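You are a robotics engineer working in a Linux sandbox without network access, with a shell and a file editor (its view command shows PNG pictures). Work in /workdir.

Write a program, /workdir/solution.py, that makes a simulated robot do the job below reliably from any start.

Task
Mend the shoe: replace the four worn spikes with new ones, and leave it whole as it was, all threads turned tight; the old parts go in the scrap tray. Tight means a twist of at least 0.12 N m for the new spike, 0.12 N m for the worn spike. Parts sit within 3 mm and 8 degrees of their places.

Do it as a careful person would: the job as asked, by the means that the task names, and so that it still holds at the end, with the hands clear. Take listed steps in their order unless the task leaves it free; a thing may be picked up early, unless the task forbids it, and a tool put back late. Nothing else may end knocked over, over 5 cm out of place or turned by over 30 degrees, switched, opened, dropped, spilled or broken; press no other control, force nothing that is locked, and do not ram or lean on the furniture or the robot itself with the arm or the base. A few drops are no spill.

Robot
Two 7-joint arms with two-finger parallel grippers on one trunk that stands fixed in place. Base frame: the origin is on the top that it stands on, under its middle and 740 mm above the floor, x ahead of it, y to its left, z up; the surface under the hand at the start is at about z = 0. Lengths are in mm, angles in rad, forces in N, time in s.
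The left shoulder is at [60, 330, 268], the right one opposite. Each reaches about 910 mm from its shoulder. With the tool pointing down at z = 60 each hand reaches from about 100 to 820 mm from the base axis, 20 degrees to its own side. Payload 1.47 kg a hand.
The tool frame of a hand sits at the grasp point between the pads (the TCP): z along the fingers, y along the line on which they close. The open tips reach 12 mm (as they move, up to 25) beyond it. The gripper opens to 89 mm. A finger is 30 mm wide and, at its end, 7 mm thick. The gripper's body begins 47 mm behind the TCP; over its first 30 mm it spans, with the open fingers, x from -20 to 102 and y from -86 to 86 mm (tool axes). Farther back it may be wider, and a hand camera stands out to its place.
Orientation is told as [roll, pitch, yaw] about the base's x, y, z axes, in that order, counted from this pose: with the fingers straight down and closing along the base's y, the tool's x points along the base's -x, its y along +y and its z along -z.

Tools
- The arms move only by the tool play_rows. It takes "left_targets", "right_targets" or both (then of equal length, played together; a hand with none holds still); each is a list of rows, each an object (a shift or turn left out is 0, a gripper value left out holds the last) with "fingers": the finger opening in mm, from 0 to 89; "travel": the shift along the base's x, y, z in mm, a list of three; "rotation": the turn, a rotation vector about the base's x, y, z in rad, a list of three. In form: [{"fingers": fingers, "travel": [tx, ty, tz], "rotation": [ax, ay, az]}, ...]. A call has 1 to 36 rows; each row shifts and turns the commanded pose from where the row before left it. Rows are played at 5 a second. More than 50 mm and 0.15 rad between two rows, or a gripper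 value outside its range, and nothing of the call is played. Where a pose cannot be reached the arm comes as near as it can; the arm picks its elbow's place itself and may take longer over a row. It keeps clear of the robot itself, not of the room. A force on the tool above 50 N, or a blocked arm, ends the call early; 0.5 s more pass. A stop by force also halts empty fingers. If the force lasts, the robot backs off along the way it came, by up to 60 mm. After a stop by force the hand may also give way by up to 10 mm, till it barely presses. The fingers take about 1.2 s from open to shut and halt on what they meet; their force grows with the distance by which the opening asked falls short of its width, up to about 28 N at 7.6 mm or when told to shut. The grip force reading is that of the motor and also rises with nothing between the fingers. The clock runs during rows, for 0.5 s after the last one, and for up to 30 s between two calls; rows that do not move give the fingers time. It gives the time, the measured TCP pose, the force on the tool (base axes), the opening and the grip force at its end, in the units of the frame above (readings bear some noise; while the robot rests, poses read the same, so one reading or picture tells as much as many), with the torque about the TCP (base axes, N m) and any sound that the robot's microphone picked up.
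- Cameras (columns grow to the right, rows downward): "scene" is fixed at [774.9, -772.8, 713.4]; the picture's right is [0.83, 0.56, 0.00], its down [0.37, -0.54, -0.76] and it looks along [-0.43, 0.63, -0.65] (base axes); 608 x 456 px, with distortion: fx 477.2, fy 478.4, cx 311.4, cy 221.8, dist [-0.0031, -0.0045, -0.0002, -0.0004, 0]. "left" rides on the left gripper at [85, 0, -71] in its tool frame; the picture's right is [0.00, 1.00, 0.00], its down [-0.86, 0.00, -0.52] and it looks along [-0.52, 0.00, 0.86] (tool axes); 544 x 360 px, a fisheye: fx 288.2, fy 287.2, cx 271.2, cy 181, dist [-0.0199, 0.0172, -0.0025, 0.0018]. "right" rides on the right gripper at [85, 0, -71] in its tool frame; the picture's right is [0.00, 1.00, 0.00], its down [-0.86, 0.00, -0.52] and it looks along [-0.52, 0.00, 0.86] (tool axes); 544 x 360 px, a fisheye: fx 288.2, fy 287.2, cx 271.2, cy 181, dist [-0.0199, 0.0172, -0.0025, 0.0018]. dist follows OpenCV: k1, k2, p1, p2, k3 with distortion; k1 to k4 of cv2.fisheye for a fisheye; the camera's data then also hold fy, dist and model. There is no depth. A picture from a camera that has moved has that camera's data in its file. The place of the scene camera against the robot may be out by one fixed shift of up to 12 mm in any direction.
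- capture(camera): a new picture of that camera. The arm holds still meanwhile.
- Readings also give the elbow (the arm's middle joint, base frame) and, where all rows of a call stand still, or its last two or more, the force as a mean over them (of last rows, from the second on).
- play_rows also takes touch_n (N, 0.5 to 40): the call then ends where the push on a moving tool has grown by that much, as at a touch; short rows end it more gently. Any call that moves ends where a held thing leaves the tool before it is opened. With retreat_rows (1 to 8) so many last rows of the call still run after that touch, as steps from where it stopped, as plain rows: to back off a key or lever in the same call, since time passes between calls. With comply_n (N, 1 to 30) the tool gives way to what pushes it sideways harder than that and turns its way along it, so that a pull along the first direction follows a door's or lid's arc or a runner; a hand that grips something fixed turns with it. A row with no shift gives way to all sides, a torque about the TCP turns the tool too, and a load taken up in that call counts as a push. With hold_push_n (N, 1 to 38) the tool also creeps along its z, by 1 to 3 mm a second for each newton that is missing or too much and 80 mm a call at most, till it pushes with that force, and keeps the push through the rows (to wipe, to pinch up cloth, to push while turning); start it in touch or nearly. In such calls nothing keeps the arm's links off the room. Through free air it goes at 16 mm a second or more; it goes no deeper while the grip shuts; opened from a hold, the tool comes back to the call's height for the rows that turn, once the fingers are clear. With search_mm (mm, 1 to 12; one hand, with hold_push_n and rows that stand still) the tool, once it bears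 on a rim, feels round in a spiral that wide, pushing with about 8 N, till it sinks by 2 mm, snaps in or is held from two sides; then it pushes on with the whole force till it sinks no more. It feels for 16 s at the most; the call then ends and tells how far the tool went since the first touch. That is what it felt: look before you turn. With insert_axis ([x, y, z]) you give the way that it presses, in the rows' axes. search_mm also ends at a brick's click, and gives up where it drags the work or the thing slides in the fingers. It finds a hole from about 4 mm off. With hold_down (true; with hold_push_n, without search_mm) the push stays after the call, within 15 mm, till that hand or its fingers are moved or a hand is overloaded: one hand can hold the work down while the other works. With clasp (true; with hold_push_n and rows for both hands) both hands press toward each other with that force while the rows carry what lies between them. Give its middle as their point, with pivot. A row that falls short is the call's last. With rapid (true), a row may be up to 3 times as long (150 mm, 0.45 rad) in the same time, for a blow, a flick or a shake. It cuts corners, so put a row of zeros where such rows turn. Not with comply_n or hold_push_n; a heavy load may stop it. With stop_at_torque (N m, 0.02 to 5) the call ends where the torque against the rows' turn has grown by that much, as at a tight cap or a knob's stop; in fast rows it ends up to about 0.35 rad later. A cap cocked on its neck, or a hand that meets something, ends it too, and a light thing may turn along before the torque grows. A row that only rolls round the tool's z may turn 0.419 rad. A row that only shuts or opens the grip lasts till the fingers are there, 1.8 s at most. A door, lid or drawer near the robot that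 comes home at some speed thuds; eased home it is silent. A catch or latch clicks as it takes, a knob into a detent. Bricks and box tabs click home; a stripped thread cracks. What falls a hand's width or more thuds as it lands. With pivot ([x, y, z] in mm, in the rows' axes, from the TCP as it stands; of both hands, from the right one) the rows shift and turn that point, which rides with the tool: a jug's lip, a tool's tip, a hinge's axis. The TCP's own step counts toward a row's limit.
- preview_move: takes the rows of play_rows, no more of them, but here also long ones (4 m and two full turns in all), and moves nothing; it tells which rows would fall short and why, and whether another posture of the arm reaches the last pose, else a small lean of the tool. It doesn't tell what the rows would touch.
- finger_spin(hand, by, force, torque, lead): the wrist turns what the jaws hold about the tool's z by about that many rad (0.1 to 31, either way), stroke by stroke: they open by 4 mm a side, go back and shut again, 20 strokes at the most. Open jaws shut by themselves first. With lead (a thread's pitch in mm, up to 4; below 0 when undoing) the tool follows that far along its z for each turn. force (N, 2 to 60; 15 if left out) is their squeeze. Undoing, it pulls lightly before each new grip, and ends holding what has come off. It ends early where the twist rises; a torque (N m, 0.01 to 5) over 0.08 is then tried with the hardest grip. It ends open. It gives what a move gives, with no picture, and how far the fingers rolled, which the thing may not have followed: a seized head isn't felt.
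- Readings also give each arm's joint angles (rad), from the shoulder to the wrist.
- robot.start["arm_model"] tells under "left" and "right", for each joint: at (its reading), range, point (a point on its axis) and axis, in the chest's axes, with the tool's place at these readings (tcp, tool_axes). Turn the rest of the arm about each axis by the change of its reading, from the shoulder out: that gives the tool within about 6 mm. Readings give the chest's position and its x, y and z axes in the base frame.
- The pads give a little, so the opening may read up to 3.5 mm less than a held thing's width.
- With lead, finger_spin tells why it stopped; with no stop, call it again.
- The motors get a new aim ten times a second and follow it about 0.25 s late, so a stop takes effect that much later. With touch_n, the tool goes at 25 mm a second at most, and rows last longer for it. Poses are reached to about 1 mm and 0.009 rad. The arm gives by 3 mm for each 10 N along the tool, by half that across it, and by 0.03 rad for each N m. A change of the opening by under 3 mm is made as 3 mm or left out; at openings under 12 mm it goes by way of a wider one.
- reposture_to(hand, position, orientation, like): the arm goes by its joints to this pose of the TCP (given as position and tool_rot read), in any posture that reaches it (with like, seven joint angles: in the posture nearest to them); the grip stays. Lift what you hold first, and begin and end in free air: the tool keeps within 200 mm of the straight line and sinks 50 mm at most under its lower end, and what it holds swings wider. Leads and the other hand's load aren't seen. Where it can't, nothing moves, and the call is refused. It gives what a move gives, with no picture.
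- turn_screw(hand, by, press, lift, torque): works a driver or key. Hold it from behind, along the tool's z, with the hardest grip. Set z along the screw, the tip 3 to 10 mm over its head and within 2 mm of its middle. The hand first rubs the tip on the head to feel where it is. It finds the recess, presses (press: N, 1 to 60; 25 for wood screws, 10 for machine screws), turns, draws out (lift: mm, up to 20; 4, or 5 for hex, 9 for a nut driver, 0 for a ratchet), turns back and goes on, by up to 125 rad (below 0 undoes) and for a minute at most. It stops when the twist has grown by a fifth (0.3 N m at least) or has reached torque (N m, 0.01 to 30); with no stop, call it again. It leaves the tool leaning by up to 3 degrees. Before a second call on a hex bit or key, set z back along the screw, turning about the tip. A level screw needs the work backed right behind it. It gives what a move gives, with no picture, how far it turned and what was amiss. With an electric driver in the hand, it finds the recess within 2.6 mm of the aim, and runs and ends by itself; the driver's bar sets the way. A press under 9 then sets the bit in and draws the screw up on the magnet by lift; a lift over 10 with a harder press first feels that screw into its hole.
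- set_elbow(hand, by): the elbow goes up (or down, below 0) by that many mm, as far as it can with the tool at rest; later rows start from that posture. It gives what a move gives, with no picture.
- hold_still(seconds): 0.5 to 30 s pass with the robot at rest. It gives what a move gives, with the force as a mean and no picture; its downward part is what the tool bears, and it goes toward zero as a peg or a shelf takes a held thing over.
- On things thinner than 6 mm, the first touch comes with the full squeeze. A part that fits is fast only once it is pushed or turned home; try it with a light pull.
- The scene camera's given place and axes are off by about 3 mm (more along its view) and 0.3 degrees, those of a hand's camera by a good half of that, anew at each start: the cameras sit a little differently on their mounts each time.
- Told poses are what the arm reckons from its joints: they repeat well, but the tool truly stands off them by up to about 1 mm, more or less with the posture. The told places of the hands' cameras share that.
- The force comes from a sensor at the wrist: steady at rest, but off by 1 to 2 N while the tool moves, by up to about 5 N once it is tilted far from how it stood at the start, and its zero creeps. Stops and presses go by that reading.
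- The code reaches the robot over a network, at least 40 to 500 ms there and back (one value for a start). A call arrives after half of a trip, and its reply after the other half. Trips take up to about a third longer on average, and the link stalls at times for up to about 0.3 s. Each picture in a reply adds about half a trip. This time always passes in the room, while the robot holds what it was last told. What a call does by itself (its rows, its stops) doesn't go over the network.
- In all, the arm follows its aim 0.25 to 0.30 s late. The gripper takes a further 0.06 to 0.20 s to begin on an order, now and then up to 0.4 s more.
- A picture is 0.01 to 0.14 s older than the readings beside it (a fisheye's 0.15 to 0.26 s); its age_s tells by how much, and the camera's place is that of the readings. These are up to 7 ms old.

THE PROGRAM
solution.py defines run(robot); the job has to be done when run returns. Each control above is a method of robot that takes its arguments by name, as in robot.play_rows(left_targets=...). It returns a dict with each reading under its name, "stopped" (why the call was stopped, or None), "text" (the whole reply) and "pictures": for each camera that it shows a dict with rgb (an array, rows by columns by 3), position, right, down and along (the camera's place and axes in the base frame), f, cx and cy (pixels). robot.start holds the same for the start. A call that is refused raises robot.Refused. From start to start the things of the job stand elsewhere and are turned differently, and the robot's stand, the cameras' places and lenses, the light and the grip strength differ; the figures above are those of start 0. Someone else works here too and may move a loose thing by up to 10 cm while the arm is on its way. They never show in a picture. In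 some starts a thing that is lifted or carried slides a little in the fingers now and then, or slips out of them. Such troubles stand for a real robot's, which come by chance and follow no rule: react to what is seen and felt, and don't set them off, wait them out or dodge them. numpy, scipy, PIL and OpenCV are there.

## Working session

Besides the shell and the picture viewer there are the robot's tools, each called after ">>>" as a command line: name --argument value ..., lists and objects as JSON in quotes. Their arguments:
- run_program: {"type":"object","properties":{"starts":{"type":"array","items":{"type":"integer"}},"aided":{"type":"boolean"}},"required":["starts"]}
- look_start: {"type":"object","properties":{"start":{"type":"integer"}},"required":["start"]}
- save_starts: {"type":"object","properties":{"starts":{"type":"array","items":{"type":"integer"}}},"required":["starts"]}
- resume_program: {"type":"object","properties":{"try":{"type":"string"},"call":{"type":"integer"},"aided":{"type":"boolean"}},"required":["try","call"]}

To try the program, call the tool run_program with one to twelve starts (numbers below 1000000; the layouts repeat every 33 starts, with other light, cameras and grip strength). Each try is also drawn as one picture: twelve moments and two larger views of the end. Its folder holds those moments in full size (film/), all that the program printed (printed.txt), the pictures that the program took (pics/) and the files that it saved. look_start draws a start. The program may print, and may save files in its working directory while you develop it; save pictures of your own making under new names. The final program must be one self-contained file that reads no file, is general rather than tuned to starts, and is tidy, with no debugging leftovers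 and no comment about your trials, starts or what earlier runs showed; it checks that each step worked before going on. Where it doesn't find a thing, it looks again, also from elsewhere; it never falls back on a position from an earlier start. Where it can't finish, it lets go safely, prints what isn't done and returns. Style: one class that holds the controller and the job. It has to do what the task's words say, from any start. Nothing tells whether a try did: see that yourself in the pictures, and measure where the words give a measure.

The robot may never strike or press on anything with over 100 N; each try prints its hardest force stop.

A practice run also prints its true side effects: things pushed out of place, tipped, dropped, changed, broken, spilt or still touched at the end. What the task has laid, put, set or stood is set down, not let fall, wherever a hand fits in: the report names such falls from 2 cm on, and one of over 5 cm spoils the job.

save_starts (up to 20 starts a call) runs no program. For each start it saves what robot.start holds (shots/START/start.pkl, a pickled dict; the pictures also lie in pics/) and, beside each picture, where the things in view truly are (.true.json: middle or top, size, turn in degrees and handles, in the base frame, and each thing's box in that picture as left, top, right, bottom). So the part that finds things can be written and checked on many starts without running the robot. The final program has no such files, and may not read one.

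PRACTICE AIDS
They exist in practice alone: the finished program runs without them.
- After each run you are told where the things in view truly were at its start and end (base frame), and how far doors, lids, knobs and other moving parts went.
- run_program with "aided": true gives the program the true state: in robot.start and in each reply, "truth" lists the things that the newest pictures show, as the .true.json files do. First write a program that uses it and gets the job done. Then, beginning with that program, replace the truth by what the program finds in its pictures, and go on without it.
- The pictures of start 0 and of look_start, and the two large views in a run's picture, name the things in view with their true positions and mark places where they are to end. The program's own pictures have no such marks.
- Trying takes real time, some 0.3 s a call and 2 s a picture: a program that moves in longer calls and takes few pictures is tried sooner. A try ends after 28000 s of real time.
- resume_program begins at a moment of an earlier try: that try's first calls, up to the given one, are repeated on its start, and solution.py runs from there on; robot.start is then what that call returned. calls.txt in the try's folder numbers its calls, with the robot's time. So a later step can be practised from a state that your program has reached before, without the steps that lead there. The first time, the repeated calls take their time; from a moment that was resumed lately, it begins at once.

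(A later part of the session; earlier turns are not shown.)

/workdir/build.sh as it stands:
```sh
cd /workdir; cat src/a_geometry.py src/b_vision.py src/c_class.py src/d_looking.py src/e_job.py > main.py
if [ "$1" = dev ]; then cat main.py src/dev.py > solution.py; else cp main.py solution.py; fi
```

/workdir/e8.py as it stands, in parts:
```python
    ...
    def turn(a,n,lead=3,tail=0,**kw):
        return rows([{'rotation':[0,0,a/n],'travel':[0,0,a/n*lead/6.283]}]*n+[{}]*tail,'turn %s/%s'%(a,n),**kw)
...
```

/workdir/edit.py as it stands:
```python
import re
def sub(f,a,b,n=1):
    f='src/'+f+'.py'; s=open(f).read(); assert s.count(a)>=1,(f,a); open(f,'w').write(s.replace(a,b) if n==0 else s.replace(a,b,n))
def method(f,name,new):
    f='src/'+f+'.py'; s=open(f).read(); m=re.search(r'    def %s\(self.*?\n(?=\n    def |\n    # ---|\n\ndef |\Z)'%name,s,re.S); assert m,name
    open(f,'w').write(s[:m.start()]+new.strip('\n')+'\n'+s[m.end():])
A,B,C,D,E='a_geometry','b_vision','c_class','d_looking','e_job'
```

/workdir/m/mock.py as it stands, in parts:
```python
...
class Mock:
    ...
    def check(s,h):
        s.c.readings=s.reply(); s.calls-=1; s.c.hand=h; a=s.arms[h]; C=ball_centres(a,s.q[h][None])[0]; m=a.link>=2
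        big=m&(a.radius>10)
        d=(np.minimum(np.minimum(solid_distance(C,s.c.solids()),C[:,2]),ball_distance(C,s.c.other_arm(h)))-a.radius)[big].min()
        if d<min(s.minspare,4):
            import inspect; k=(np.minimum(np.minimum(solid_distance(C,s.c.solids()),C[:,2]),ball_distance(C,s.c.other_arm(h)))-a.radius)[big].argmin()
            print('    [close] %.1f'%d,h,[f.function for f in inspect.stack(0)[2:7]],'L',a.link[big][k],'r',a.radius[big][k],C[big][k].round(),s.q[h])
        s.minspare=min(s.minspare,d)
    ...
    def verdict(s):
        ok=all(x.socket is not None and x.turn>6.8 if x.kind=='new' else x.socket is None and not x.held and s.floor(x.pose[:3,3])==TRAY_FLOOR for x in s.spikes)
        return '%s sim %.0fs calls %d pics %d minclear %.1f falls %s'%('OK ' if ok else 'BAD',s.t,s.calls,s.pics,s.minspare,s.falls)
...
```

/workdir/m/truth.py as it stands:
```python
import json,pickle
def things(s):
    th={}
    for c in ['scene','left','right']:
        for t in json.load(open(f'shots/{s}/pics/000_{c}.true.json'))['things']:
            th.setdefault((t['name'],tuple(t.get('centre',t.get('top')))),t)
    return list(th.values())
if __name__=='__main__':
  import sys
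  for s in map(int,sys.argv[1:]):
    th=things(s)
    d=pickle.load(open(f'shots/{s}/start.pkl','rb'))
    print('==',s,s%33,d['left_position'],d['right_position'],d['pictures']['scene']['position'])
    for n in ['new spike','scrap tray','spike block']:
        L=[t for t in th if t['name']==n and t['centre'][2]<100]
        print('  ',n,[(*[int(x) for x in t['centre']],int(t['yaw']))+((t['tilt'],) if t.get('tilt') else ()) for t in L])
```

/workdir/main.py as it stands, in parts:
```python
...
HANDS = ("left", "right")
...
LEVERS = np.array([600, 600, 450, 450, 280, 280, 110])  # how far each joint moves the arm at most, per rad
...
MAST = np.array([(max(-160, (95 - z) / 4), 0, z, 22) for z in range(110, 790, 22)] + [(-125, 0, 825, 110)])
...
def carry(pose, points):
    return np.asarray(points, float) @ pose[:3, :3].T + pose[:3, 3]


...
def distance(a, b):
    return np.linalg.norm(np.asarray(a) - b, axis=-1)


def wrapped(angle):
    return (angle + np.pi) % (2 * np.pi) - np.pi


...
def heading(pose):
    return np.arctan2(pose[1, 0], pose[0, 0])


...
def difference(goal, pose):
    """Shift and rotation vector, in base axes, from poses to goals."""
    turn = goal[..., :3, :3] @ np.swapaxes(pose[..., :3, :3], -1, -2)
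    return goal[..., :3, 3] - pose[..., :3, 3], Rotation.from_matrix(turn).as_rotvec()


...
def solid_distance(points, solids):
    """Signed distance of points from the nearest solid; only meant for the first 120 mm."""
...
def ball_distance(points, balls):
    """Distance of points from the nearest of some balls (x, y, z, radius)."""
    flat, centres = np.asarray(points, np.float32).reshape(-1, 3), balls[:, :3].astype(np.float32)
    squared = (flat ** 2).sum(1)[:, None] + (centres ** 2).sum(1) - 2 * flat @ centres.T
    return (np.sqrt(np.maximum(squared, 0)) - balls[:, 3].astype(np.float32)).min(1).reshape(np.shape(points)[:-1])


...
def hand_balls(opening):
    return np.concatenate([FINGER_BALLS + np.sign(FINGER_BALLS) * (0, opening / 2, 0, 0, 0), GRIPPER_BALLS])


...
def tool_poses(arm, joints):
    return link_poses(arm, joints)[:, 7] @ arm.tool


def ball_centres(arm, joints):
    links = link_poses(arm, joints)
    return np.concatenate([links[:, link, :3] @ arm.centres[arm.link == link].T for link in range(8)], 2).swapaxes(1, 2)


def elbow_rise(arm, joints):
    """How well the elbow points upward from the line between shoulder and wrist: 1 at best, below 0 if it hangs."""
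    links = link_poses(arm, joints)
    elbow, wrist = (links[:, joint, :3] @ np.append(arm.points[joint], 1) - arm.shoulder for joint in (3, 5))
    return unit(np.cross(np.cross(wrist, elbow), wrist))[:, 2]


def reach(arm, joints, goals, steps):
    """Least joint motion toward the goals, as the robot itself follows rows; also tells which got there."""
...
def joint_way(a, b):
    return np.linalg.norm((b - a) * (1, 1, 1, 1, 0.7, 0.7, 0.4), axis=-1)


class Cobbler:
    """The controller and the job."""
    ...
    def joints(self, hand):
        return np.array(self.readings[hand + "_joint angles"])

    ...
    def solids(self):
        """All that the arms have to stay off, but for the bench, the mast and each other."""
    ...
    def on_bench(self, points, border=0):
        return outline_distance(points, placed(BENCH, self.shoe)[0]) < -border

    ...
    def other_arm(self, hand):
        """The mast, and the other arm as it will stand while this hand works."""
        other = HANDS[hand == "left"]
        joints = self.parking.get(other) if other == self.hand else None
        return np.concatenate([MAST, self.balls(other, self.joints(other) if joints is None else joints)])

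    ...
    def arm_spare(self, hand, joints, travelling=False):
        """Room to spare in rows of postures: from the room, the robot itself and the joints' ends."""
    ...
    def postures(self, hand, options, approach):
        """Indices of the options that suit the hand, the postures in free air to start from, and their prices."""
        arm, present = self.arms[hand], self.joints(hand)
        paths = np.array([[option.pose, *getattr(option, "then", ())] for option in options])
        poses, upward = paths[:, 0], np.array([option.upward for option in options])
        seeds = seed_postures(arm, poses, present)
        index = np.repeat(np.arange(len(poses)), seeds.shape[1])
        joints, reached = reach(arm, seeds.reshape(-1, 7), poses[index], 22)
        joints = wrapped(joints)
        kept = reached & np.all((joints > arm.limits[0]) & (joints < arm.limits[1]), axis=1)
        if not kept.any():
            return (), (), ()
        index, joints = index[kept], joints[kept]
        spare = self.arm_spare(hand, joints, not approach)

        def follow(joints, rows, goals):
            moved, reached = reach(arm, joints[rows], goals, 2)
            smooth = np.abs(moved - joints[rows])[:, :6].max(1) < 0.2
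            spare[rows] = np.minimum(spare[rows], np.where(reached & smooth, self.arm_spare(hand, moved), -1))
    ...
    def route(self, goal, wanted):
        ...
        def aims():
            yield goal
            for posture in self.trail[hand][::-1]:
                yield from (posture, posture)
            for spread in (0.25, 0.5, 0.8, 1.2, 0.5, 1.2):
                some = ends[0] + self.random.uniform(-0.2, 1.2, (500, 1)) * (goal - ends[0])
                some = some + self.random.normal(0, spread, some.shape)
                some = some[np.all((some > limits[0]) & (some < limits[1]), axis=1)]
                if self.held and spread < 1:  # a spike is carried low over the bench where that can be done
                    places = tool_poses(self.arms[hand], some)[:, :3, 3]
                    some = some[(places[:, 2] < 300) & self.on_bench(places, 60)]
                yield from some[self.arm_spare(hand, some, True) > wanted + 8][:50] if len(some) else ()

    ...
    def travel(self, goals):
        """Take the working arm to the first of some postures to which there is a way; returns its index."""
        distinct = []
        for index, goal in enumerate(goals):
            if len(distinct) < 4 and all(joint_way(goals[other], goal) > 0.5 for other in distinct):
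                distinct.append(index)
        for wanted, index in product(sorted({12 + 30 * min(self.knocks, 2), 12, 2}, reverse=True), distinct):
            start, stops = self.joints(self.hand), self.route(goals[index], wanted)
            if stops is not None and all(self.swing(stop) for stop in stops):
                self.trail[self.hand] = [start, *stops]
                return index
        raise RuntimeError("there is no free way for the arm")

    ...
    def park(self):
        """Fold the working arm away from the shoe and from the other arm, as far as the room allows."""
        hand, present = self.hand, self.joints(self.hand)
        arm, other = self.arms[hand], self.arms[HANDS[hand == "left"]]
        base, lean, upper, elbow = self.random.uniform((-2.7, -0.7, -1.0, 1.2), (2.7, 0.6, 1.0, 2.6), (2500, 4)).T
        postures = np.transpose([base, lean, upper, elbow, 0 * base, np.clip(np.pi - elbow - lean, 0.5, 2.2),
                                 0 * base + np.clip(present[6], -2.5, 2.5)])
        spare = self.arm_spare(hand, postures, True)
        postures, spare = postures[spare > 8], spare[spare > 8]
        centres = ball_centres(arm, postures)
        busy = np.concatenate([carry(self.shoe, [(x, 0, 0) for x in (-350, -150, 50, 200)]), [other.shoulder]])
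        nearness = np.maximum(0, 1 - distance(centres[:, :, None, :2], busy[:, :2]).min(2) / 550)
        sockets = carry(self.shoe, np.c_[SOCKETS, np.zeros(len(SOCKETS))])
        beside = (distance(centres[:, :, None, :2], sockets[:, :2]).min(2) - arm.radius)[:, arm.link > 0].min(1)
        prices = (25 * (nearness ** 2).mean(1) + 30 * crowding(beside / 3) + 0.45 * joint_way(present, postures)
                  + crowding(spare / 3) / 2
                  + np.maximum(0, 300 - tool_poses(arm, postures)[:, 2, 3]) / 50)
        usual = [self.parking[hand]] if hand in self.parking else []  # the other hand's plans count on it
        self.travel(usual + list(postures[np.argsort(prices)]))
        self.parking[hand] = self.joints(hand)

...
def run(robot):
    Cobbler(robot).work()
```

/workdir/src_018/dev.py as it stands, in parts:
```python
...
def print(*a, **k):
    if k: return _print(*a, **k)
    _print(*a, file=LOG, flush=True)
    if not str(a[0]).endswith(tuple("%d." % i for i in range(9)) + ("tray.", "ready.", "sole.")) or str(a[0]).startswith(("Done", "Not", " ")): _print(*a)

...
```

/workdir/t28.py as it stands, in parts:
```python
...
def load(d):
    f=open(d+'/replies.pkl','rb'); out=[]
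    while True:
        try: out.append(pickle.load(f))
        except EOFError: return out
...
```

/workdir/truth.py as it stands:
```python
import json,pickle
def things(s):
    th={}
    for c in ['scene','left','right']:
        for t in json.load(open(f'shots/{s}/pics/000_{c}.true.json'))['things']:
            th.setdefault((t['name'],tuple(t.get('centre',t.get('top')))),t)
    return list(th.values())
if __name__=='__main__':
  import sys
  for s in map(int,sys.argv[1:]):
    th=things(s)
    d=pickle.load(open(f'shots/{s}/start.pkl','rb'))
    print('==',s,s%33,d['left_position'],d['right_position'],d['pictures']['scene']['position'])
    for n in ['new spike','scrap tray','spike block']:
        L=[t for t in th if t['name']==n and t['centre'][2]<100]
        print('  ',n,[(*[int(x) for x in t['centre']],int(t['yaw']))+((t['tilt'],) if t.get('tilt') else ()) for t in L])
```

```bash
cd /workdir; cat > t53.py <<'EOF'
import sys,pickle,time,glob
from mock import *
def cases():
    for f in sorted(glob.glob('cases/*.pkl')):
        for i,(st,goal,failed) in enumerate(pickle.load(open(f,'rb'))):
            c=Cobbler.__new__(Cobbler); vars(c).update(st); yield f[6:-4]+'.%d'%i,c,goal,failed
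def why(c,q):
    h=c.hand; a=c.arms[h]
    C=ball_centres(a,q[None])[0]; aa,bb=a.pairs; self_=(distance(C[aa],C[bb])-a.gaps).min(); m=a.link>=2; C=C[m]; r=a.radius[m]; L=a.link[m]
    room=np.minimum(solid_distance(C,c.solids()),C[:,2]-28)-r-np.maximum(a.margin[m],12); own=ball_distance(C,c.other_arm(h))-r-37; mast=ball_distance(C,MAST)-r-37
    return 'room %.0f own %.0f mast %.0f self %.0f lim %.0f rise %.0f'%(room.min(),own.min(),mast.min(),self_,120*(np.minimum(q-a.limits[0],a.limits[1]-q).min()-.12),60*(elbow_rise(a,q[None])[0]+.1))
if __name__=='__main__':
    for name,c,goal,failed in cases():
        if failed:
            q=c.joints(c.hand); print(name,c.hand[0],q.round(1),'->',goal.round(1),'| %.0f |'%c.arm_spare(c.hand,q[None],True)[0],why(c,goal))
EOF
OMP_NUM_THREADS=1 python t53.py
```

```text
20.1 l [ 0.5 -0.5  1.8  2.3  0.6  0.8 -1. ] -> [-0.7 -0.5  0.6  2.5  0.3  1.2 -0.3] | 25 | room 42 own 136 mast 136 self 103 lim 69 rise 50
20.2 l [ 0.5 -0.5  1.8  2.3  0.6  0.8 -1. ] -> [-0.  -0.4 -0.   2.5 -0.   1.1 -0. ] | 25 | room 42 own 155 mast 155 self 129 lim 67 rise 53
20.3 l [ 0.5 -0.5  1.8  2.3  0.6  0.8 -1. ] -> [-1.2 -0.9  0.9  2.4  0.7  1.4 -0.7] | 25 | room 42 own 66 mast 66 self 80 lim 73 rise 37
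20.4 l [ 0.5 -0.5  1.8  2.3  0.6  0.8 -1. ] -> [-1.  -0.7  0.8  2.5  0.5  1.2  0.8] | 25 | room 42 own 99 mast 99 self 89 lim 70 rise 46
20.5 l [ 0.5 -0.5  1.8  2.3  0.6  0.8 -1. ] -> [-0.9 -0.6  0.7  2.5  0.4  1.2  0.6] | 25 | room 42 own 108 mast 108 self 92 lim 70 rise 47
20.6 l [ 0.5 -0.5  1.8  2.3  0.6  0.8 -1. ] -> [-0.1 -0.4  0.   2.5  0.   1.1  1. ] | 25 | room 42 own 154 mast 154 self 129 lim 67 rise 53
20.7 l [ 0.5 -0.5  1.8  2.3  0.6  0.8 -1. ] -> [-1.3 -0.9  1.   2.4  0.7  1.4 -0.2] | 25 | room 42 own 61 mast 61 self 79 lim 75 rise 33
20.8 l [ 0.5 -0.5  1.8  2.3  0.6  0.8 -1. ] -> [-0.6 -0.5  0.5  2.5  0.3  1.1 -0.8] | 25 | room 42 own 151 mast 151 self 110 lim 68 rise 51
20.9 l [ 0.5 -0.5  1.8  2.3  0.6  0.8 -1. ] -> [-0.8 -0.6  0.7  2.5  0.4  1.2  0.1] | 25 | room 42 own 122 mast 122 self 97 lim 69 rise 49
20.10 l [ 0.5 -0.5  1.8  2.3  0.6  0.8 -1. ] -> [-0.1 -0.4  0.   2.5  0.   1.1  0.5] | 25 | room 42 own 155 mast 155 self 129 lim 67 rise 53
20.11 l [ 0.5 -0.5  1.8  2.3  0.6  0.8 -1. ] -> [-1.3 -0.9  1.   2.4  0.7  1.4 -0.2] | 25 | room 42 own 61 mast 61 self 79 lim 75 rise 33
20.12 l [ 0.5 -0.5  1.8  2.3  0.6  0.8 -1. ] -> [ 0.5 -0.5 -0.5  2.5 -0.3  1.1  0.7] | 25 | room 42 own 162 mast 162 self 134 lim 68 rise 51
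20.13 l [ 0.5 -0.5  1.8  2.3  0.6  0.8 -1. ] -> [-1.  -0.7  0.8  2.5  0.5  1.2  0.8] | 25 | room 42 own 99 mast 99 self 89 lim 70 rise 46
20.14 l [ 0.5 -0.5  1.8  2.3  0.6  0.8 -1. ] -> [-0.1 -0.4  0.1  2.5  0.   1.1  1.2] | 25 | room 42 own 154 mast 154 self 120 lim 67 rise 53
20.15 l [ 0.5 -0.5  1.8  2.3  0.6  0.8 -1. ] -> [-1.2 -0.9  0.9  2.4  0.7  1.4  2. ] | 25 | room 42 own 67 mast 67 self 80 lim 73 rise 38
20.16 l [ 0.5 -0.5  1.8  2.3  0.6  0.8 -1. ] -> [-0.2 -0.5  0.2  2.5  0.1  1.1  2.5] | 25 | room 42 own 154 mast 154 self 88 lim 52 rise 53
20.17 l [ 0.5 -0.5  1.8  2.3  0.6  0.8 -1. ] -> [-0.  -0.4 -0.   2.5 -0.   1.1 -0.8] | 25 | room 42 own 156 mast 156 self 129 lim 67 rise 53
20.18 l [ 0.5 -0.5  1.8  2.3  0.6  0.8 -1. ] -> [ 0.8 -0.6 -0.7  2.5 -0.4  1.2 -0.5] | 25 | room 42 own 170 mast 170 self 137 lim 70 rise 48
22.1 r [ 0.6  0.2  0.2  1.4 -0.   1.5 -2.4] -> [ 2.4  0.4  0.9  1.3  0.   1.4 -2.4] | 54 | room 54 own 72 mast 72 self 123 lim 64 rise 53
22.3 r [ 2.5  0.4  0.4  1.2 -0.   1.5 -2.4] -> [ 1.6 -0.2 -0.3  2.1 -0.1  1.3 -1.8] | 48 | room 54 own 102 mast 102 self 145 lim 112 rise 53
22.4 r [ 1.2 -0.7  0.2  2.7  0.1  1.1 -2.4] -> [ 2.5  0.4  0.4  1.2 -0.   1.5 -2.4] | 21 | room 54 own 56 mast 56 self 123 lim 48 rise 56
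22.5 r [ 1.2 -0.7  0.2  2.7  0.1  1.1 -2.4] -> [ 2.5  0.6  0.8  1.3  0.   1.2 -2.4] | 21 | room 54 own 89 mast 89 self 125 lim 47 rise 56
22.8 l [ 2.6  0.5  0.8  1.5  0.   1.2 -2.5] -> [ 1.6  0.2 -0.1  2.1  0.   0.9 -1.1] | 44 | room 54 own 22 mast 68 self 163 lim 111 rise 64
22.9 l [ 2.6  0.5  0.8  1.5  0.   1.2 -2.5] -> [ 0.9  0.2  0.6  2.1 -0.2  0.9 -1. ] | 44 | room 54 own 22 mast 68 self 164 lim 112 rise 63
22.10 l [ 1.5 -0.7 -0.2  2.4 -0.2  1.4  1.3] -> [ 2.6  0.5  0.8  1.5  0.   1.2 -2.5] | 44 | room 54 own 107 mast 107 self 120 lim 44 rise 56
22.11 l [ 1.5 -0.7 -0.2  2.4 -0.2  1.4  1.3] -> [2.5 0.5 0.7 1.3 0.  1.4 1.3] | 44 | room 54 own 65 mast 65 self 117 lim 57 rise 55
22.12 l [ 1.5 -0.7 -0.2  2.4 -0.2  1.4  1.3] -> [2.5 0.3 0.2 1.4 0.  1.4 1.3] | 44 | room 54 own 53 mast 53 self 117 lim 56 rise 57
26.0 r [ 1.2 -0.9 -0.6  2.  -0.5  1.9 -2.5] -> [ 2.4  0.6  0.9  1.2  0.   1.3 -2.5] | 18 | room 54 own 71 mast 71 self 121 lim 57 rise 52
26.2 l [ 1.9 -1.2 -1.2  2.9 -1.   1.5 -2.5] -> [ 0.4  0.9  1.5  2.1 -1.2  1.3 -1.2] | 7 | room 54 own 26 mast 34 self 143 lim 104 rise 42
26.3 l [ 1.9 -1.2 -1.2  2.9 -1.   1.5 -2.5] -> [ 1.1  0.2  0.6  2.2 -0.6  0.8 -1.6] | 7 | room 54 own 10 mast 10 self 153 lim 104 rise 64
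26.4 l [ 1.9 -1.2 -1.2  2.9 -1.   1.5 -2.5] -> [-2.7 -1.  -1.6  2.1 -1.3  1.4 -1.2] | 7 | room 54 own 26 mast 34 self 150 lim 25 rise 37
26.5 l [ 1.9 -1.2 -1.2  2.9 -1.   1.5 -2.5] -> [-2.5 -0.4 -2.   2.1 -0.8  0.9 -1.4] | 7 | room 54 own 21 mast 21 self 157 lim 51 rise 61
26.8 l [ 0.4  1.   1.5  2.1 -1.6  1.5 -2.7] -> [ 1.2  1.   1.1  1.6 -1.5  2.   2.6] | 24 | room 54 own 2 mast 2 self 72 lim 46 rise 43
26.9 l [ 0.4  1.   1.5  2.1 -1.6  1.5 -2.7] -> [ 0.8  0.9  1.3  2.  -1.7  1.7  2.4] | 24 | room 28 own 6 mast 6 self 88 lim 61 rise 44
26.10 l [ 0.4  1.   1.5  2.1 -1.6  1.5 -2.7] -> [-1.9 -1.  -2.   1.6 -1.5  2.   2.6] | 24 | room 54 own 2 mast 2 self 72 lim 46 rise 44
26.11 l [ 0.4  1.   1.5  2.1 -1.6  1.5 -2.7] -> [-2.2 -0.7 -2.1  2.  -1.5  1.5  2.4] | 24 | room 28 own 6 mast 7 self 88 lim 61 rise 54
26.12 l [ 1.2  1.   1.1  1.6 -1.5  2.   2.6] -> [ 0.4  1.   1.5  2.1 -1.6  1.5 -2.7] | 2 | room 34 own 24 mast 26 self 112 lim 31 rise 35
26.13 l [ 0.4  1.   1.5  2.1 -1.6  1.5 -2.7] -> [ 0.4  1.1  1.3  1.4 -1.   1.4 -1.5] | 24 | room 54 own 71 mast 158 self 145 lim 78 rise 36
26.14 l [ 0.4  1.   1.5  2.1 -1.6  1.5 -2.7] -> [ 0.7  0.8  0.7  1.4 -0.5  1.2 -1.7] | 24 | room 54 own 71 mast 149 self 149 lim 117 rise 59
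26.15 l [ 0.4  1.   1.5  2.1 -1.6  1.5 -2.7] -> [ 0.5  0.8  1.   1.5 -0.7  1.2  0. ] | 24 | room 40 own 104 mast 158 self 161 lim 107 rise 51
26.16 l [ 0.4  1.   1.5  2.1 -1.6  1.5 -2.7] -> [ 1.   0.6  0.2  1.4 -0.1  1.1 -1.9] | 24 | room 54 own 71 mast 143 self 142 lim 122 rise 65
26.17 l [ 2.2  0.1 -0.6  2.3 -0.2  0.5 -2.5] -> [ 0.8  0.7  1.1  2.  -1.3  1.3  2.3] | 13 | room 13 own 6 mast 6 self 89 lim 72 rise 55
55.1 r [ 0.9 -0.1  0.1  1.7  0.   1.5 -2.2] -> [ 2.4  0.5  1.   1.5  0.   1.2 -2.2] | 50 | room 54 own 89 mast 89 self 132 lim 64 rise 55
55.2 r [ 0.9 -0.1  0.1  1.7  0.   1.5 -2.2] -> [ 2.5  0.4  0.5  1.4  0.   1.4 -2.2] | 50 | room 54 own 72 mast 72 self 131 lim 48 rise 58
55.3 r [ 0.9 -0.1  0.1  1.7  0.   1.5 -2.2] -> [ 2.2 -0.   1.   1.8  0.   1.4 -2.2] | 50 | room 54 own 150 mast 150 self 131 lim 89 rise 53
55.4 r [ 0.9 -0.1  0.1  1.7  0.   1.5 -2.2] -> [-2.5  0.5 -0.6  1.2 -0.   1.5 -2.2] | 50 | room 54 own 248 mast 248 self 131 lim 58 rise 55
55.6 r [ 0.9 -0.7  0.6  2.8  0.3  1.3 -0.4] -> [ 2.4  0.5  1.   1.5 -0.   1.2 -2.2] | 25 | room 54 own 89 mast 89 self 132 lim 64 rise 55
55.8 l [ 2.6  0.5  0.8  1.5 -0.   1.2 -2.4] -> [ 1.4  0.3  0.2  2.1 -0.1  0.7 -2.4] | 45 | room 24 own 24 mast 31 self 125 lim 68 rise 65
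55.9 l [ 2.6  0.5  0.8  1.5 -0.   1.2 -2.4] -> [ 1.5  0.3  0.   2.1 -0.   0.7 -1.1] | 45 | room 25 own 24 mast 61 self 163 lim 109 rise 65
55.10 l [ 2.6  0.5  0.8  1.5 -0.   1.2 -2.4] -> [ 1.   0.3  0.6  2.1 -0.2  0.8 -2.2] | 45 | room 24 own 24 mast 31 self 130 lim 83 rise 64
55.11 l [ 2.6  0.5  0.8  1.5 -0.   1.2 -2.4] -> [ 1.5  0.3 -0.   2.1  0.   0.7  0.5] | 45 | room 25 own 13 mast 60 self 149 lim 109 rise 65
55.12 l [ 1.2 -0.6 -0.   2.4 -0.   1.3  0.6] -> [ 2.6  0.5  0.8  1.5 -0.   1.2 -2.4] | 44 | room 54 own 106 mast 106 self 122 lim 45 rise 56
59.0 r [ 1.1 -0.8 -0.4  2.1 -0.3  1.8 -2.4] -> [ 2.5  0.5  0.9  1.4  0.   1.2 -2.4] | 28 | room 54 own 100 mast 100 self 123 lim 50 rise 54
59.2 l [-1.9  0.6 -0.9  1.4  0.   1.2 -2.4] -> [-2.4  0.7 -2.6  2.5  0.2  1.  -2.5] | 54 | room 54 own 46 mast 46 self 119 lim 45 rise 45
59.4 l [ 0.4  1.   1.5  2.1 -1.6  1.5 -2.7] -> [ 1.2  1.   1.1  1.6 -1.5  2.   2.6] | 24 | room 54 own 2 mast 2 self 72 lim 46 rise 44
59.5 l [ 0.4  1.   1.5  2.1 -1.6  1.5 -2.7] -> [ 0.8  0.9  1.3  2.  -1.7  1.7  2.4] | 24 | room 28 own 6 mast 6 self 88 lim 61 rise 44
59.6 l [ 0.4  1.   1.5  2.1 -1.6  1.5 -2.7] -> [-1.9 -1.  -2.   1.6 -1.5  2.   2.6] | 24 | room 54 own 2 mast 2 self 72 lim 46 rise 44
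59.7 l [ 0.4  1.   1.5  2.1 -1.6  1.5 -2.7] -> [-2.2 -0.7 -2.1  2.  -1.5  1.5  2.4] | 24 | room 28 own 6 mast 7 self 88 lim 61 rise 54
59.8 l [ 1.2  1.   1.1  1.6 -1.5  2.   2.6] -> [ 0.4  1.   1.5  2.1 -1.6  1.5 -2.7] | 2 | room 34 own 24 mast 26 self 112 lim 31 rise 35
6.0 r [-0.9 -0.6  0.3  2.   0.2  1.7  2.5] -> [2.1 0.  0.5 1.8 0.  1.3 2.5] | 33 | room 36 own 38 mast 38 self 88 lim 55 rise 55
6.1 r [-0.9 -0.6  0.3  2.   0.2  1.7  2.5] -> [1.7 0.1 0.9 1.5 0.  1.6 2.5] | 33 | room 12 own 30 mast 30 self 88 lim 55 rise 50
6.2 r [-0.9 -0.6  0.3  2.   0.2  1.7  2.5] -> [ 1.7 -0.3  0.8  1.9  0.   1.5  2.5] | 33 | room 32 own 70 mast 70 self 88 lim 55 rise 50
6.3 r [-0.9 -0.6  0.3  2.   0.2  1.7  2.5] -> [-2.7 -0.1 -0.9  1.7 -0.   1.6  2.5] | 33 | room 29 own 28 mast 28 self 88 lim 29 rise 50
6.4 r [-0.9 -0.6  0.3  2.   0.2  1.7  2.5] -> [2.3 0.2 0.4 1.5 0.  1.5 2.5] | 33 | room 11 own 43 mast 43 self 88 lim 55 rise 54
7.0 r [-1.  -0.5  0.4  1.9  0.2  1.6  2.5] -> [2.3 0.1 0.4 1.3 0.  1.7 2.5] | 38 | room 54 own 37 mast 37 self 88 lim 58 rise 50
7.1 l [-0.1  0.3 -0.   1.4  0.   1.5 -2.2] -> [ 0.8  0.4  0.8  2.  -0.4  0.9 -2.1] | 54 | room 6 own 12 mast 44 self 134 lim 97 rise 62
7.3 l [ 1.4  0.3  0.2  2.  -0.1  0.8 -2.3] -> [ 1.1  0.7  0.   1.  -0.   1.4 -0.4] | 6 | room 42 own 72 mast 137 self 159 lim 110 rise 63
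88.1 r [ 0.4  0.1  0.2  1.6 -0.   1.5 -2.5] -> [ 2.4  0.4  0.9  1.3  0.   1.4 -2.5] | 52 | room 54 own 72 mast 72 self 119 lim 52 rise 53
88.2 r [ 0.4  0.1  0.2  1.6 -0.   1.5 -2.5] -> [ 2.5  0.4  0.4  1.2  0.   1.5 -2.5] | 52 | room 54 own 57 mast 57 self 119 lim 47 rise 56
88.5 r [ 1.2 -0.6  0.2  2.7  0.1  1.1 -2.4] -> [-2.6  0.5 -0.9  1.3 -0.   1.3 -2.5] | 20 | room 54 own 212 mast 212 self 120 lim 45 rise 53
88.7 l [ 2.6  0.5  0.8  1.5  0.   1.2 -2.5] -> [ 1.7  0.3 -0.   1.8 -0.3  1.6  2.8] | 44 | room 2 own -27 mast 21 self 89 lim 22 rise 64
88.10 l [ 1.5 -0.7 -0.3  2.4 -0.2  1.4  1.3] -> [ 2.6  0.5  0.8  1.5  0.   1.2 -2.5] | 43 | room 54 own 107 mast 107 self 119 lim 44 rise 56
92.0 l [ 0.9 -0.4 -0.3  2.9  0.3  0.8  0.9] -> [ 0.4  1.   1.5  2.1 -1.6  1.5 -2.7] | 6 | room 24 own 24 mast 26 self 113 lim 31 rise 35
92.2 l [ 1.6  0.2 -0.   2.2 -0.5  0.6  1.5] -> [-1.9 -1.  -2.   1.6 -1.5  2.   2.6] | 24 | room 54 own 2 mast 2 self 72 lim 46 rise 44
92.3 l [ 1.6  0.2 -0.   2.2 -0.5  0.6  1.5] -> [ 2.9  1.6 -1.5  1.7  0.6  1.3  1.4] | 24 | room 54 own 6 mast 33 self 113 lim 1 rise 7
92.4 l [ 1.6  0.2 -0.   2.2 -0.5  0.6  1.5] -> [-2.2 -0.7 -2.1  2.  -1.5  1.5  2.4] | 24 | room 28 own 7 mast 7 self 88 lim 60 rise 54
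92.5 l [ 1.2  0.1 -0.   1.8  0.4  1.1 -1.6] -> [-1.9 -1.  -2.   1.6 -1.5  2.   2.6] | 53 | room 54 own 2 mast 2 self 72 lim 46 rise 44
92.6 l [ 1.2  0.1 -0.   1.8  0.4  1.1 -1.6] -> [ 2.9  1.6 -1.5  1.7  0.6  1.3  1.4] | 53 | room 54 own 6 mast 33 self 113 lim 1 rise 7
92.7 l [ 1.2  0.1 -0.   1.8  0.4  1.1 -1.6] -> [-2.2 -0.7 -2.1  2.  -1.5  1.5  2.4] | 53 | room 28 own 7 mast 7 self 88 lim 60 rise 54
92.8 l [ 1.5  0.1  0.1  2.1 -0.4  0.8 -1.8] -> [-1.9 -1.  -2.   1.6 -1.5  2.   2.6] | 9 | room 54 own 2 mast 2 self 72 lim 46 rise 44
92.9 l [ 1.5  0.1  0.1  2.1 -0.4  0.8 -1.8] -> [ 2.9  1.6 -1.5  1.7  0.6  1.3  1.4] | 9 | room 54 own 2 mast 33 self 113 lim 3 rise 7
92.10 l [ 1.5  0.1  0.1  2.1 -0.4  0.8 -1.8] -> [-2.2 -0.7 -2.1  2.  -1.5  1.5  2.4] | 9 | room 28 own 6 mast 7 self 88 lim 60 rise 54
92.11 l [ 2.9  1.6 -1.5  1.7  0.6  1.3  1.4] -> [ 1.5  0.1  0.1  2.1 -0.4  0.8 -1.8] | 2 | room 33 own 9 mast 41 self 145 lim 110 rise 63
92.12 l [1.2 0.6 0.1 1.1 0.1 1.6 0.8] -> [ 0.8  0.6  1.1  2.  -1.1  1.2  2.2] | 7 | room 52 own 9 mast 14 self 91 lim 89 rise 57
92.14 l [ 1.7  0.3 -0.1  2.2 -0.5  0.6  1.5] -> [ 1.5  0.3 -0.6  2.2 -0.6  1.1  2.4] | 9 | room 28 own 161 mast 161 self 89 lim 69 rise 65
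```

```bash
cd /workdir; cat > t54.py <<'EOF'
from t53 import *
def make(stop='last',local=0,rounds=1,least=4,gain=0.06,per=50):
  def route(self, goal, wanted):
    hand, limits = self.hand, self.arms[self.hand].limits
    ends = np.array([self.joints(hand), goal])
    at_ends = self.arm_spare(hand, ends, True) - 2
    def surplus(way):
        return self.arm_spare(hand, way, True) - np.minimum(wanted, (at_ends + gain * np.abs(way[:, None] - ends) @ LEVERS).min(1))
    def advance(a, b):
        way = np.linspace(a, b, int(np.abs(b - a) @ LEVERS / 25) + 2); S=np.zeros(0)
        for part in np.array_split(way, len(way) // 24 + 1):
            S=np.append(S,surplus(part))
            if S.min()<0:
                n=np.argmax(S<0)
                if n==0: return a
                if stop=='last':
                    k=np.flatnonzero(S[:n]>least); return way[k[-1]] if len(k) else a
                return way[np.argmax(np.minimum(S[:n],25)*np.arange(n))]
        return b
    def grow(tree, toward):
        chain = tree[np.argmin(joint_way(np.array([chain[-1] for chain in tree]), toward))]
        tree.append(chain + [advance(chain[-1], toward)])
        return tree[-1]
    def aims():
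        yield goal
        for posture in self.trail[hand][::-1]:
            yield from (posture, posture)
        for spread in (0.25, 0.5, 0.8, 1.2, 0.5, 1.2)*rounds:
            some = ends[0] + self.random.uniform(-0.2, 1.2, (500, 1)) * (goal - ends[0])
            some = some + self.random.normal(0, spread, some.shape)
            some = some[np.all((some > limits[0]) & (some < limits[1]), axis=1)]
            if self.held and spread < 1:
                places = tool_poses(self.arms[hand], some)[:, :3, 3]
                some = some[(places[:, 2] < 300) & self.on_bench(places, 60)]
            yield from some[self.arm_spare(hand, some, True) > wanted + 8][:per] if len(some) else ()
            for k in range(local):
                tree=trees[turn[0]%2]
                base=tree[self.random.integers(len(tree))][-1]
                some=base+self.random.normal(0,self.random.choice((.1,.2,.35)),(30,7))*(1,1,1,1,1.5,1.5,2.5)
                yield some[np.argmax(np.minimum(self.arm_spare(hand,some,True),40))]
    trees = [[ends[0]]], [[ends[1]]]; turn=[0]
    for aim in aims():
        t=turn[0]; turn[0]+=1
        one = grow(trees[t % 2], aim)
        other = grow(trees[1 - t % 2], one[-1])
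        if other[-1] is one[-1]: return t
    return None
  return route
V={'old':make(),'mid':make('mid'),'mid+loc':make('mid',30),'x3':make(rounds=3),'mid+loc x3':make('mid',30,3)}
if __name__=='__main__':
  C=[x for x in cases() if x[3]][::2]
  for k in sys.argv[1:]:
    t=time.time(); out=[]
    for name,c,goal,_ in C:
        c.random=np.random.default_rng(1); out.append((name,V[k](c,goal,2)))
    print(k,'ok',sum(r is not None for _,r in out),'of',len(out),'time %.0f'%(time.time()-t),'failed',[n for n,r in out if r is None],flush=True)
EOF
export OMP_NUM_THREADS=1; (timeout 560 python t54.py old x3 > o1.txt 2>&1 &) ; timeout 560 python t54.py mid mid+loc; cat o1.txt
```

```text
mid ok 20 of 43 time 109 failed ['20.1', '20.3', '20.5', '20.7', '20.11', '20.17', '26.4', '26.10', '26.12', '55.1', '55.9', '55.11', '59.6', '59.8', '6.1', '6.3', '7.0', '88.7', '92.3', '92.5', '92.7', '92.9', '92.11']
mid+loc ok 20 of 43 time 175 failed ['20.1', '20.3', '20.5', '20.7', '20.9', '20.11', '20.13', '20.15', '20.17', '22.1', '22.8', '26.4', '26.10', '55.6', '59.6', '6.3', '7.0', '88.2', '88.7', '92.3', '92.5', '92.7', '92.9']
old ok 22 of 43 time 106 failed ['20.1', '20.3', '20.5', '20.7', '20.11', '20.17', '26.4', '26.10', '55.1', '55.6', '55.11', '59.6', '6.1', '6.3', '7.0', '88.2', '88.7', '92.3', '92.5', '92.7', '92.9']
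```

```bash
cd /workdir; sleep 100; cat o1.txt; cat > t55.py <<'EOF'
from t53 import *
want=sys.argv[1:]
for name,c,goal,_ in cases():
    if name in want:
        q=c.joints(c.hand); print(name,c.hand,'held',bool(c.held),'shoe',c.shoe[:2,3],np.degrees(heading(c.shoe)).round(),'other',c.joints(HANDS[c.hand=='left']))
        for p in np.linspace(q,goal,11): print('  ',p.round(1),tool_poses(c.arms[c.hand],p[None])[0,:3,3].round(),why(c,p))
EOF
OMP_NUM_THREADS=1 python t55.py 20.1 55.1 6.1 55.11
```

```text
old ok 22 of 43 time 106 failed ['20.1', '20.3', '20.5', '20.7', '20.11', '20.17', '26.4', '26.10', '55.1', '55.6', '55.11', '59.6', '6.1', '6.3', '7.0', '88.2', '88.7', '92.3', '92.5', '92.7', '92.9']
x3 ok 31 of 43 time 205 failed ['20.1', '20.7', '20.11', '20.17', '26.4', '26.10', '55.1', '59.6', '6.1', '92.3', '92.5', '92.7']
20.1 left held True shoe [227.02 166.01] -135.0 other [ 0.4   0.1   0.1   1.43 -0.    1.61 -2.33]
   [ 0.5 -0.5  1.8  2.3  0.6  0.8 -1. ] [-250.   14.   90.] room 25 own 30 mast 30 self 86 lim 90 rise 59
   [ 0.4 -0.5  1.7  2.3  0.6  0.9 -0.9] [-160.  -45.  105.] room 21 own -52 mast -52 self 82 lim 88 rise 58
   [ 0.2 -0.5  1.6  2.3  0.6  0.9 -0.9] [-61. -79. 121.] room 4 own -91 mast -91 self 79 lim 86 rise 57
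   [ 0.1 -0.5  1.5  2.3  0.5  0.9 -0.8] [ 41. -88. 138.] room 19 own -34 mast -34 self 77 lim 83 rise 56
   [ 0.  -0.5  1.3  2.4  0.5  1.  -0.7] [139. -71. 154.] room 51 own 30 mast 38 self 78 lim 81 rise 55
   [-0.1 -0.5  1.2  2.4  0.5  1.  -0.7] [228. -32. 170.] room 54 own 83 mast 83 self 79 lim 79 rise 54
   [-0.2 -0.5  1.1  2.4  0.4  1.  -0.6] [302.  26. 185.] room 54 own 59 mast 113 self 82 lim 77 rise 53
   [-0.4 -0.5  1.   2.4  0.4  1.1 -0.5] [357.  99. 198.] room 54 own 72 mast 139 self 86 lim 75 rise 52
   [-0.5 -0.5  0.8  2.4  0.4  1.1 -0.5] [392. 180. 209.] room 51 own 135 mast 135 self 91 lim 73 rise 51
   [-0.6 -0.5  0.7  2.4  0.3  1.1 -0.4] [405. 264. 218.] room 35 own 134 mast 134 self 97 lim 71 rise 51
   [-0.7 -0.5  0.6  2.5  0.3  1.2 -0.3] [397. 346. 225.] room 42 own 136 mast 136 self 103 lim 69 rise 50
55.1 right held False shoe [193.08 -71.96] -90.0 other [ 2.56  0.45  0.8   1.46 -0.    1.23 -2.45]
   [ 0.9 -0.1  0.1  1.7  0.   1.5 -2.2] [319.  35. 372.] room 54 own 174 mast 174 self 131 lim 89 rise 50
   [ 1.  -0.   0.2  1.7  0.   1.5 -2.2] [231. 103. 358.] room 54 own 149 mast 160 self 131 lim 89 rise 51
   [ 1.2  0.   0.3  1.7  0.   1.4 -2.2] [127. 148. 344.] room 54 own 34 mast 88 self 131 lim 89 rise 53
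   [ 1.3  0.1  0.3  1.7  0.   1.4 -2.2] [ 10. 167. 330.] room 54 own -10 mast 33 self 131 lim 89 rise 54
   [ 1.5  0.1  0.4  1.7  0.   1.4 -2.2] [-110.  157.  317.] room 54 own -71 mast -7 self 131 lim 89 rise 56
   [ 1.6  0.2  0.5  1.6  0.   1.3 -2.2] [-227.  117.  306.] room 54 own -64 mast -64 self 131 lim 89 rise 57
   [ 1.8  0.2  0.6  1.6  0.   1.3 -2.2] [-334.   49.  297.] room 54 own -57 mast -57 self 131 lim 89 rise 57
   [ 1.9  0.3  0.7  1.6  0.   1.3 -2.2] [-423.  -44.  292.] room 54 own 21 mast 21 self 131 lim 89 rise 57
   [ 2.1  0.4  0.8  1.6  0.   1.2 -2.2] [-488. -157.  290.] room 54 own 29 mast 29 self 131 lim 89 rise 57
   [ 2.2  0.4  0.9  1.5  0.   1.2 -2.2] [-527. -284.  293.] room 54 own 55 mast 55 self 131 lim 82 rise 56
   [ 2.4  0.5  1.   1.5  0.   1.2 -2.2] [-536. -416.  300.] room 54 own 89 mast 89 self 132 lim 64 rise 55
55.11 left held False shoe [193.   -71.99] -90.0 other [ 2.53  0.45  0.55  1.23 -0.    1.46 -0.42]
   [ 2.6  0.5  0.8  1.5 -0.   1.2 -2.4] [-535.  422.  293.] room 54 own 106 mast 106 self 122 lim 45 rise 56
   [ 2.5  0.4  0.7  1.5 -0.   1.2 -2.2] [-537.  324.  264.] room 54 own 81 mast 81 self 133 lim 57 rise 58
   [ 2.4  0.4  0.6  1.6 -0.   1.1 -1.9] [-520.  226.  237.] room 54 own 49 mast 49 self 144 lim 70 rise 60
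   [ 2.2  0.4  0.6  1.7  0.   1.1 -1.6] [-486.  131.  211.] room 54 own 21 mast 21 self 153 lim 82 rise 61
   [ 2.1  0.4  0.5  1.7  0.   1.  -1.3] [-435.   44.  188.] room 54 own 1 mast 1 self 161 lim 95 rise 62
   [ 2.   0.4  0.4  1.8  0.   1.  -1. ] [-368.  -32.  167.] room 54 own -1 mast -1 self 165 lim 107 rise 63
   [ 1.9  0.3  0.3  1.9  0.   0.9 -0.7] [-288.  -94.  148.] room 54 own -54 mast -54 self 168 lim 120 rise 64
   [ 1.8  0.3  0.2  1.9  0.   0.9 -0.4] [-199. -139.  131.] room 54 own -86 mast -86 self 167 lim 132 rise 64
   [ 1.7  0.3  0.2  2.   0.   0.8 -0.1] [-104. -166.  115.] room 50 own -38 mast -38 self 163 lim 125 rise 65
   [1.6 0.3 0.1 2.1 0.  0.8 0.2] [  -6. -174.  102.] room 37 own -14 mast 11 self 158 lim 117 rise 65
   [ 1.5  0.3 -0.   2.1  0.   0.7  0.5] [  89. -163.   89.] room 25 own 13 mast 60 self 149 lim 109 rise 65
6.1 right held False shoe [ 237.01 -156.04] 135.0 other [-0.02  0.34 -0.47  1.4   0.    1.41 -2.29]
   [-0.9 -0.6  0.3  2.   0.2  1.7  2.5] [ 325. -459.  427.] room 54 own 135 mast 135 self 87 lim 55 rise 33
   [-0.7 -0.5  0.4  1.9  0.2  1.7  2.5] [ 373. -374.  424.] room 54 own 153 mast 153 self 88 lim 55 rise 35
   [-0.4 -0.5  0.4  1.9  0.1  1.7  2.5] [ 393. -272.  420.] room 54 own 156 mast 156 self 88 lim 55 rise 38
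   [-0.1 -0.4  0.5  1.8  0.1  1.7  2.5] [ 377. -162.  415.] room 54 own 157 mast 157 self 88 lim 55 rise 40
   [ 0.1 -0.3  0.6  1.8  0.1  1.7  2.5] [325. -57. 410.] room 54 own 160 mast 160 self 88 lim 55 rise 42
   [ 0.4 -0.2  0.6  1.7  0.1  1.6  2.5] [236.  30. 406.] room 54 own 140 mast 140 self 88 lim 55 rise 44
   [ 0.7 -0.2  0.7  1.7  0.1  1.6  2.5] [119.  87. 402.] room 54 own 62 mast 87 self 88 lim 55 rise 46
   [ 0.9 -0.1  0.8  1.6  0.1  1.6  2.5] [-16. 104. 398.] room 54 own -1 mast -1 self 88 lim 55 rise 48
   [ 1.2 -0.   0.8  1.6  0.   1.6  2.5] [-154.   76.  397.] room 54 own -86 mast -86 self 88 lim 55 rise 49
   [1.5 0.  0.9 1.5 0.  1.6 2.5] [-281.    4.  397.] room 42 own -65 mast -65 self 88 lim 55 rise 50
   [1.7 0.1 0.9 1.5 0.  1.6 2.5] [-382. -108.  399.] room 12 own 30 mast 30 self 88 lim 55 rise 50
```

```bash
cd /workdir; cp -r src src_022; python - <<'EOF'
from edit import *
sub(C,"self.random.uniform((-2.7, -0.7, -1.0, 1.2), (2.7, 0.6, 1.0, 2.6), (2500, 4)).T","self.random.uniform((-2.7, -0.7, -1.0, 1.2), (0.8, 0.6, 1.0, 2.6), (2000, 4)).T")
sub(C,'"""Fold the working arm away from the shoe and from the other arm, as far as the room allows."""','"""Fold the working arm outward, away from the shoe and from the other arm, as far as the room allows."""')
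sub(C,"self.trail[self.hand] = [start, *stops]","self.trail[self.hand] = [*self.trail[self.hand], start, *stops][-30:]")
sub(C,"for spread in (0.25, 0.5, 0.8, 1.2, 0.5, 1.2):","for spread in (0.25, 0.5, 0.8, 1.2, 0.5, 1.2) * (1 if wanted > 5 else 3):")
sub(C,'''        joints, reached = reach(arm, seeds.reshape(-1, 7), poses[index], 22)
        joints = wrapped(joints)
        kept = reached & np.all((joints > arm.limits[0]) & (joints < arm.limits[1]), axis=1)
''','''        seeds = seeds.reshape(-1, 7) + self.random.normal(0, 0.2 * self.variety, (len(index), 7))
        joints, reached = reach(arm, seeds, poses[index], 22)
        index, joints = index[reached], wrapped(joints[reached])
        twins = wrapped(joints * (1, -1, 1, 1, 1, 1, 1) + (np.pi, 0, np.pi, 0, 0, 0, 0))  # the shoulder turned over
        nearer = joint_way(present, twins) < joint_way(present, joints)
        index, joints = np.append(index, index[nearer]), np.concatenate([joints, twins[nearer]])
        kept = np.all((joints > arm.limits[0]) & (joints < arm.limits[1]), axis=1)
''')
EOF
sh build.sh; cat > t56.py <<'EOF'
from mock import *
for n in (0,26,92,61):
    m=Mock(n)
    for h,a in m.arms.items():
        q=np.random.default_rng(0).uniform(-1.5,1.5,(200,7)); t=wrapped(q*(1,-1,1,1,1,1,1)+(np.pi,0,np.pi,0,0,0,0))
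        s,r=difference(tool_poses(a,q),tool_poses(a,t)); print(n,h,np.abs(s).max(),np.abs(r).max())
EOF
python t56.py; export OMP_NUM_THREADS=1; (timeout 560 python mock.py 92 55 26 6 22 > o1.txt 2>&1 &) ; timeout 560 python mock.py 59 88 20 7 53 5 | grep -v close; grep -v close o1.txt
```

```text
0 left 0.09403999507298977 0.0001664206067881988
0 right 0.15456343137293516 0.00013313864070118138
26 left 0.140215777391262 0.0002266630176031423
26 right 0.15885150938765946 5.8708209226439255e-05
92 left 0.16100164262803673 6.939679056844889e-05
92 right 0.2971820622374537 0.00024353775096977762
61 left 0.07315524150862984 8.09909724022884e-05
61 right 0.09147739265847576 5.649334860447697e-05
59 OK  sim 806s calls 402 pics 41 minclear -3.4 falls [] cpu 74s
88 OK  sim 843s calls 414 pics 44 minclear 7.4 falls [] cpu 117s
20 OK  sim 799s calls 403 pics 53 minclear 14.1 falls [] cpu 110s
       That failed: there is no free way for the arm.
7 OK  sim 765s calls 382 pics 43 minclear 11.7 falls [] cpu 73s
53 OK  sim 807s calls 407 pics 52 minclear 11.9 falls [] cpu 83s
5 OK  sim 710s calls 350 pics 39 minclear 9.5 falls [] cpu 40s
92 OK  sim 808s calls 406 pics 41 minclear -3.4 falls [] cpu 77s
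55 OK  sim 878s calls 436 pics 47 minclear 7.5 falls [] cpu 177s
       That failed: there is no free way for the arm.
26 OK  sim 835s calls 413 pics 41 minclear -3.4 falls [] cpu 56s
6 OK  sim 755s calls 375 pics 43 minclear 14.3 falls [] cpu 39s
22 OK  sim 852s calls 421 pics 47 minclear 7.5 falls [] cpu 140s
       That failed: there is no free way for the arm.
```

```bash
cd /workdir; python - <<'EOF'
s=open('mock.py').read()
s=s.replace("s.c.hand=h; a=s.arms[h]; C=","s.c.hand=h; a=s.arms[h]; a.centres[a.link==7,:3]=carry(a.tool,hand_balls(min(s.w[h],36))[:,:3]); C=")
open('mock.py','w').write(s)
EOF
cat > t50.py <<'EOF'
import sys,os,pickle,inspect,io,contextlib
from mock import *
from t53 import why
old=Cobbler.travel
def travel(c,goals):
    try: return old(c,goals)
    except RuntimeError:
        h=c.hand; a=c.arms[h]
        print('   NOWAY',h,'held',c.held and c.held.kind,[f.function for f in inspect.stack(0)[1:5]],len(goals),file=sys.stderr)
        D=[]
        for g in goals:
            if len(D)<4 and all(joint_way(o,g)>.5 for o in D): D.append(g)
        for q in [c.joints(h),*D]: print('     ',q.round(1),tool_poses(a,q[None])[0,:3,3].round(),why(c,q),file=sys.stderr)
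        print('      other',c.joints(HANDS[h=='left']),file=sys.stderr)
        pickle.dump(({k:v for k,v in vars(c).items() if k not in('robot',)},goals),open('noway%d.pkl'%n,'wb'))
        raise
Cobbler.travel=travel
for n in map(int,sys.argv[1:]):
    m=Mock(n,0,0,n)
    with contextlib.redirect_stdout(io.StringIO()): run(m)
    print(n,m.verdict(),flush=True)
EOF
export OMP_NUM_THREADS=1; (timeout 560 python t50.py 55 26 > o1.txt 2>&1 &) ; timeout 560 python t50.py 20 22 2>&1; cat o1.txt
```

```text
   NOWAY left held new ['go', 'insert', 'attempt', 'work'] 200
      [ 0.5 -0.5  1.8  2.3  0.6  0.8 -1.5] [-250.   14.   90.] room 25 own 30 mast 30 self 86 lim 90 rise 59
      [-0.7 -0.5  0.6  2.5  0.3  1.2 -0.3] [397. 346. 225.] room 42 own 135 mast 135 self 103 lim 69 rise 50
      [-1.2 -0.8  0.9  2.4  0.6  1.3 -0.6] [397. 346. 226.] room 42 own 74 mast 74 self 82 lim 72 rise 41
      [-0.1 -0.4  0.   2.5  0.   1.1 -0.1] [397. 346. 225.] room 42 own 155 mast 155 self 129 lim 67 rise 53
      [-1.  -0.7  0.8  2.5  0.5  1.2  0.8] [397. 346. 226.] room 42 own 99 mast 99 self 89 lim 70 rise 46
      other [-0.05 -0.2   0.36  1.58  0.    1.76 -2.34]
20 OK  sim 799s calls 403 pics 53 minclear 16.7 falls []
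   NOWAY left held None ['go', 'look_at', 'fetch', 'attempt'] 193
      [-2.2  0.6 -0.9  1.4  0.   1.2 -2.5] [-554.  455.  300.] room 54 own 280 mast 280 self 120 lim 53 rise 55
      [-2.3 -0.2 -2.5  2.1 -0.2  0.9 -1. ] [ 101. -156.  133.] room 54 own 26 mast 68 self 165 lim 53 rise 63
      [-2.6 -0.4 -2.1  2.  -0.5  1.  -2.3] [  96. -175.  133.] room 46 own 22 mast 48 self 126 lim 38 rise 59
      [-2.1 -0.3 -2.6  2.  -0.2  0.9 -2.6] [  96. -175.  133.] room 46 own 23 mast 48 self 117 lim 37 rise 64
      [-2.6 -0.3 -2.1  2.1 -0.4  0.9  1.3] [  78. -156.  133.] room 45 own 27 mast 74 self 118 lim 38 rise 61
      other [-2.62  0.14 -0.36  1.36 -0.    1.64 -1.63]
22 OK  sim 852s calls 421 pics 47 minclear 7.5 falls []
   NOWAY left held None ['go', 'look_at', 'fetch', 'attempt'] 201
      [-2.2  0.5 -0.8  1.4 -0.   1.2 -2.4] [-554.  455.  300.] room 54 own 279 mast 279 self 122 lim 59 rise 55
      [-2.3 -0.2 -2.5  2.1 -0.2  0.9 -1. ] [ 100. -156.  133.] room 54 own 29 mast 68 self 165 lim 51 rise 63
      [-2.6 -0.5 -2.1  2.  -0.5  1.  -2.3] [  95. -175.  133.] room 46 own 27 mast 47 self 126 lim 36 rise 59
      [-2.1 -0.3 -2.6  2.  -0.2  0.9 -2.6] [  95. -175.  133.] room 46 own 28 mast 47 self 117 lim 35 rise 64
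      [-2.6 -0.4 -2.1  2.1 -0.4  0.9  1.3] [  77. -156.  133.] room 45 own 28 mast 74 self 118 lim 37 rise 61
      other [-2.03  0.15 -0.76  1.62 -0.    1.37 -2.19]
55 OK  sim 878s calls 436 pics 47 minclear 7.5 falls []
26 OK  sim 835s calls 413 pics 41 minclear 8.6 falls []
```

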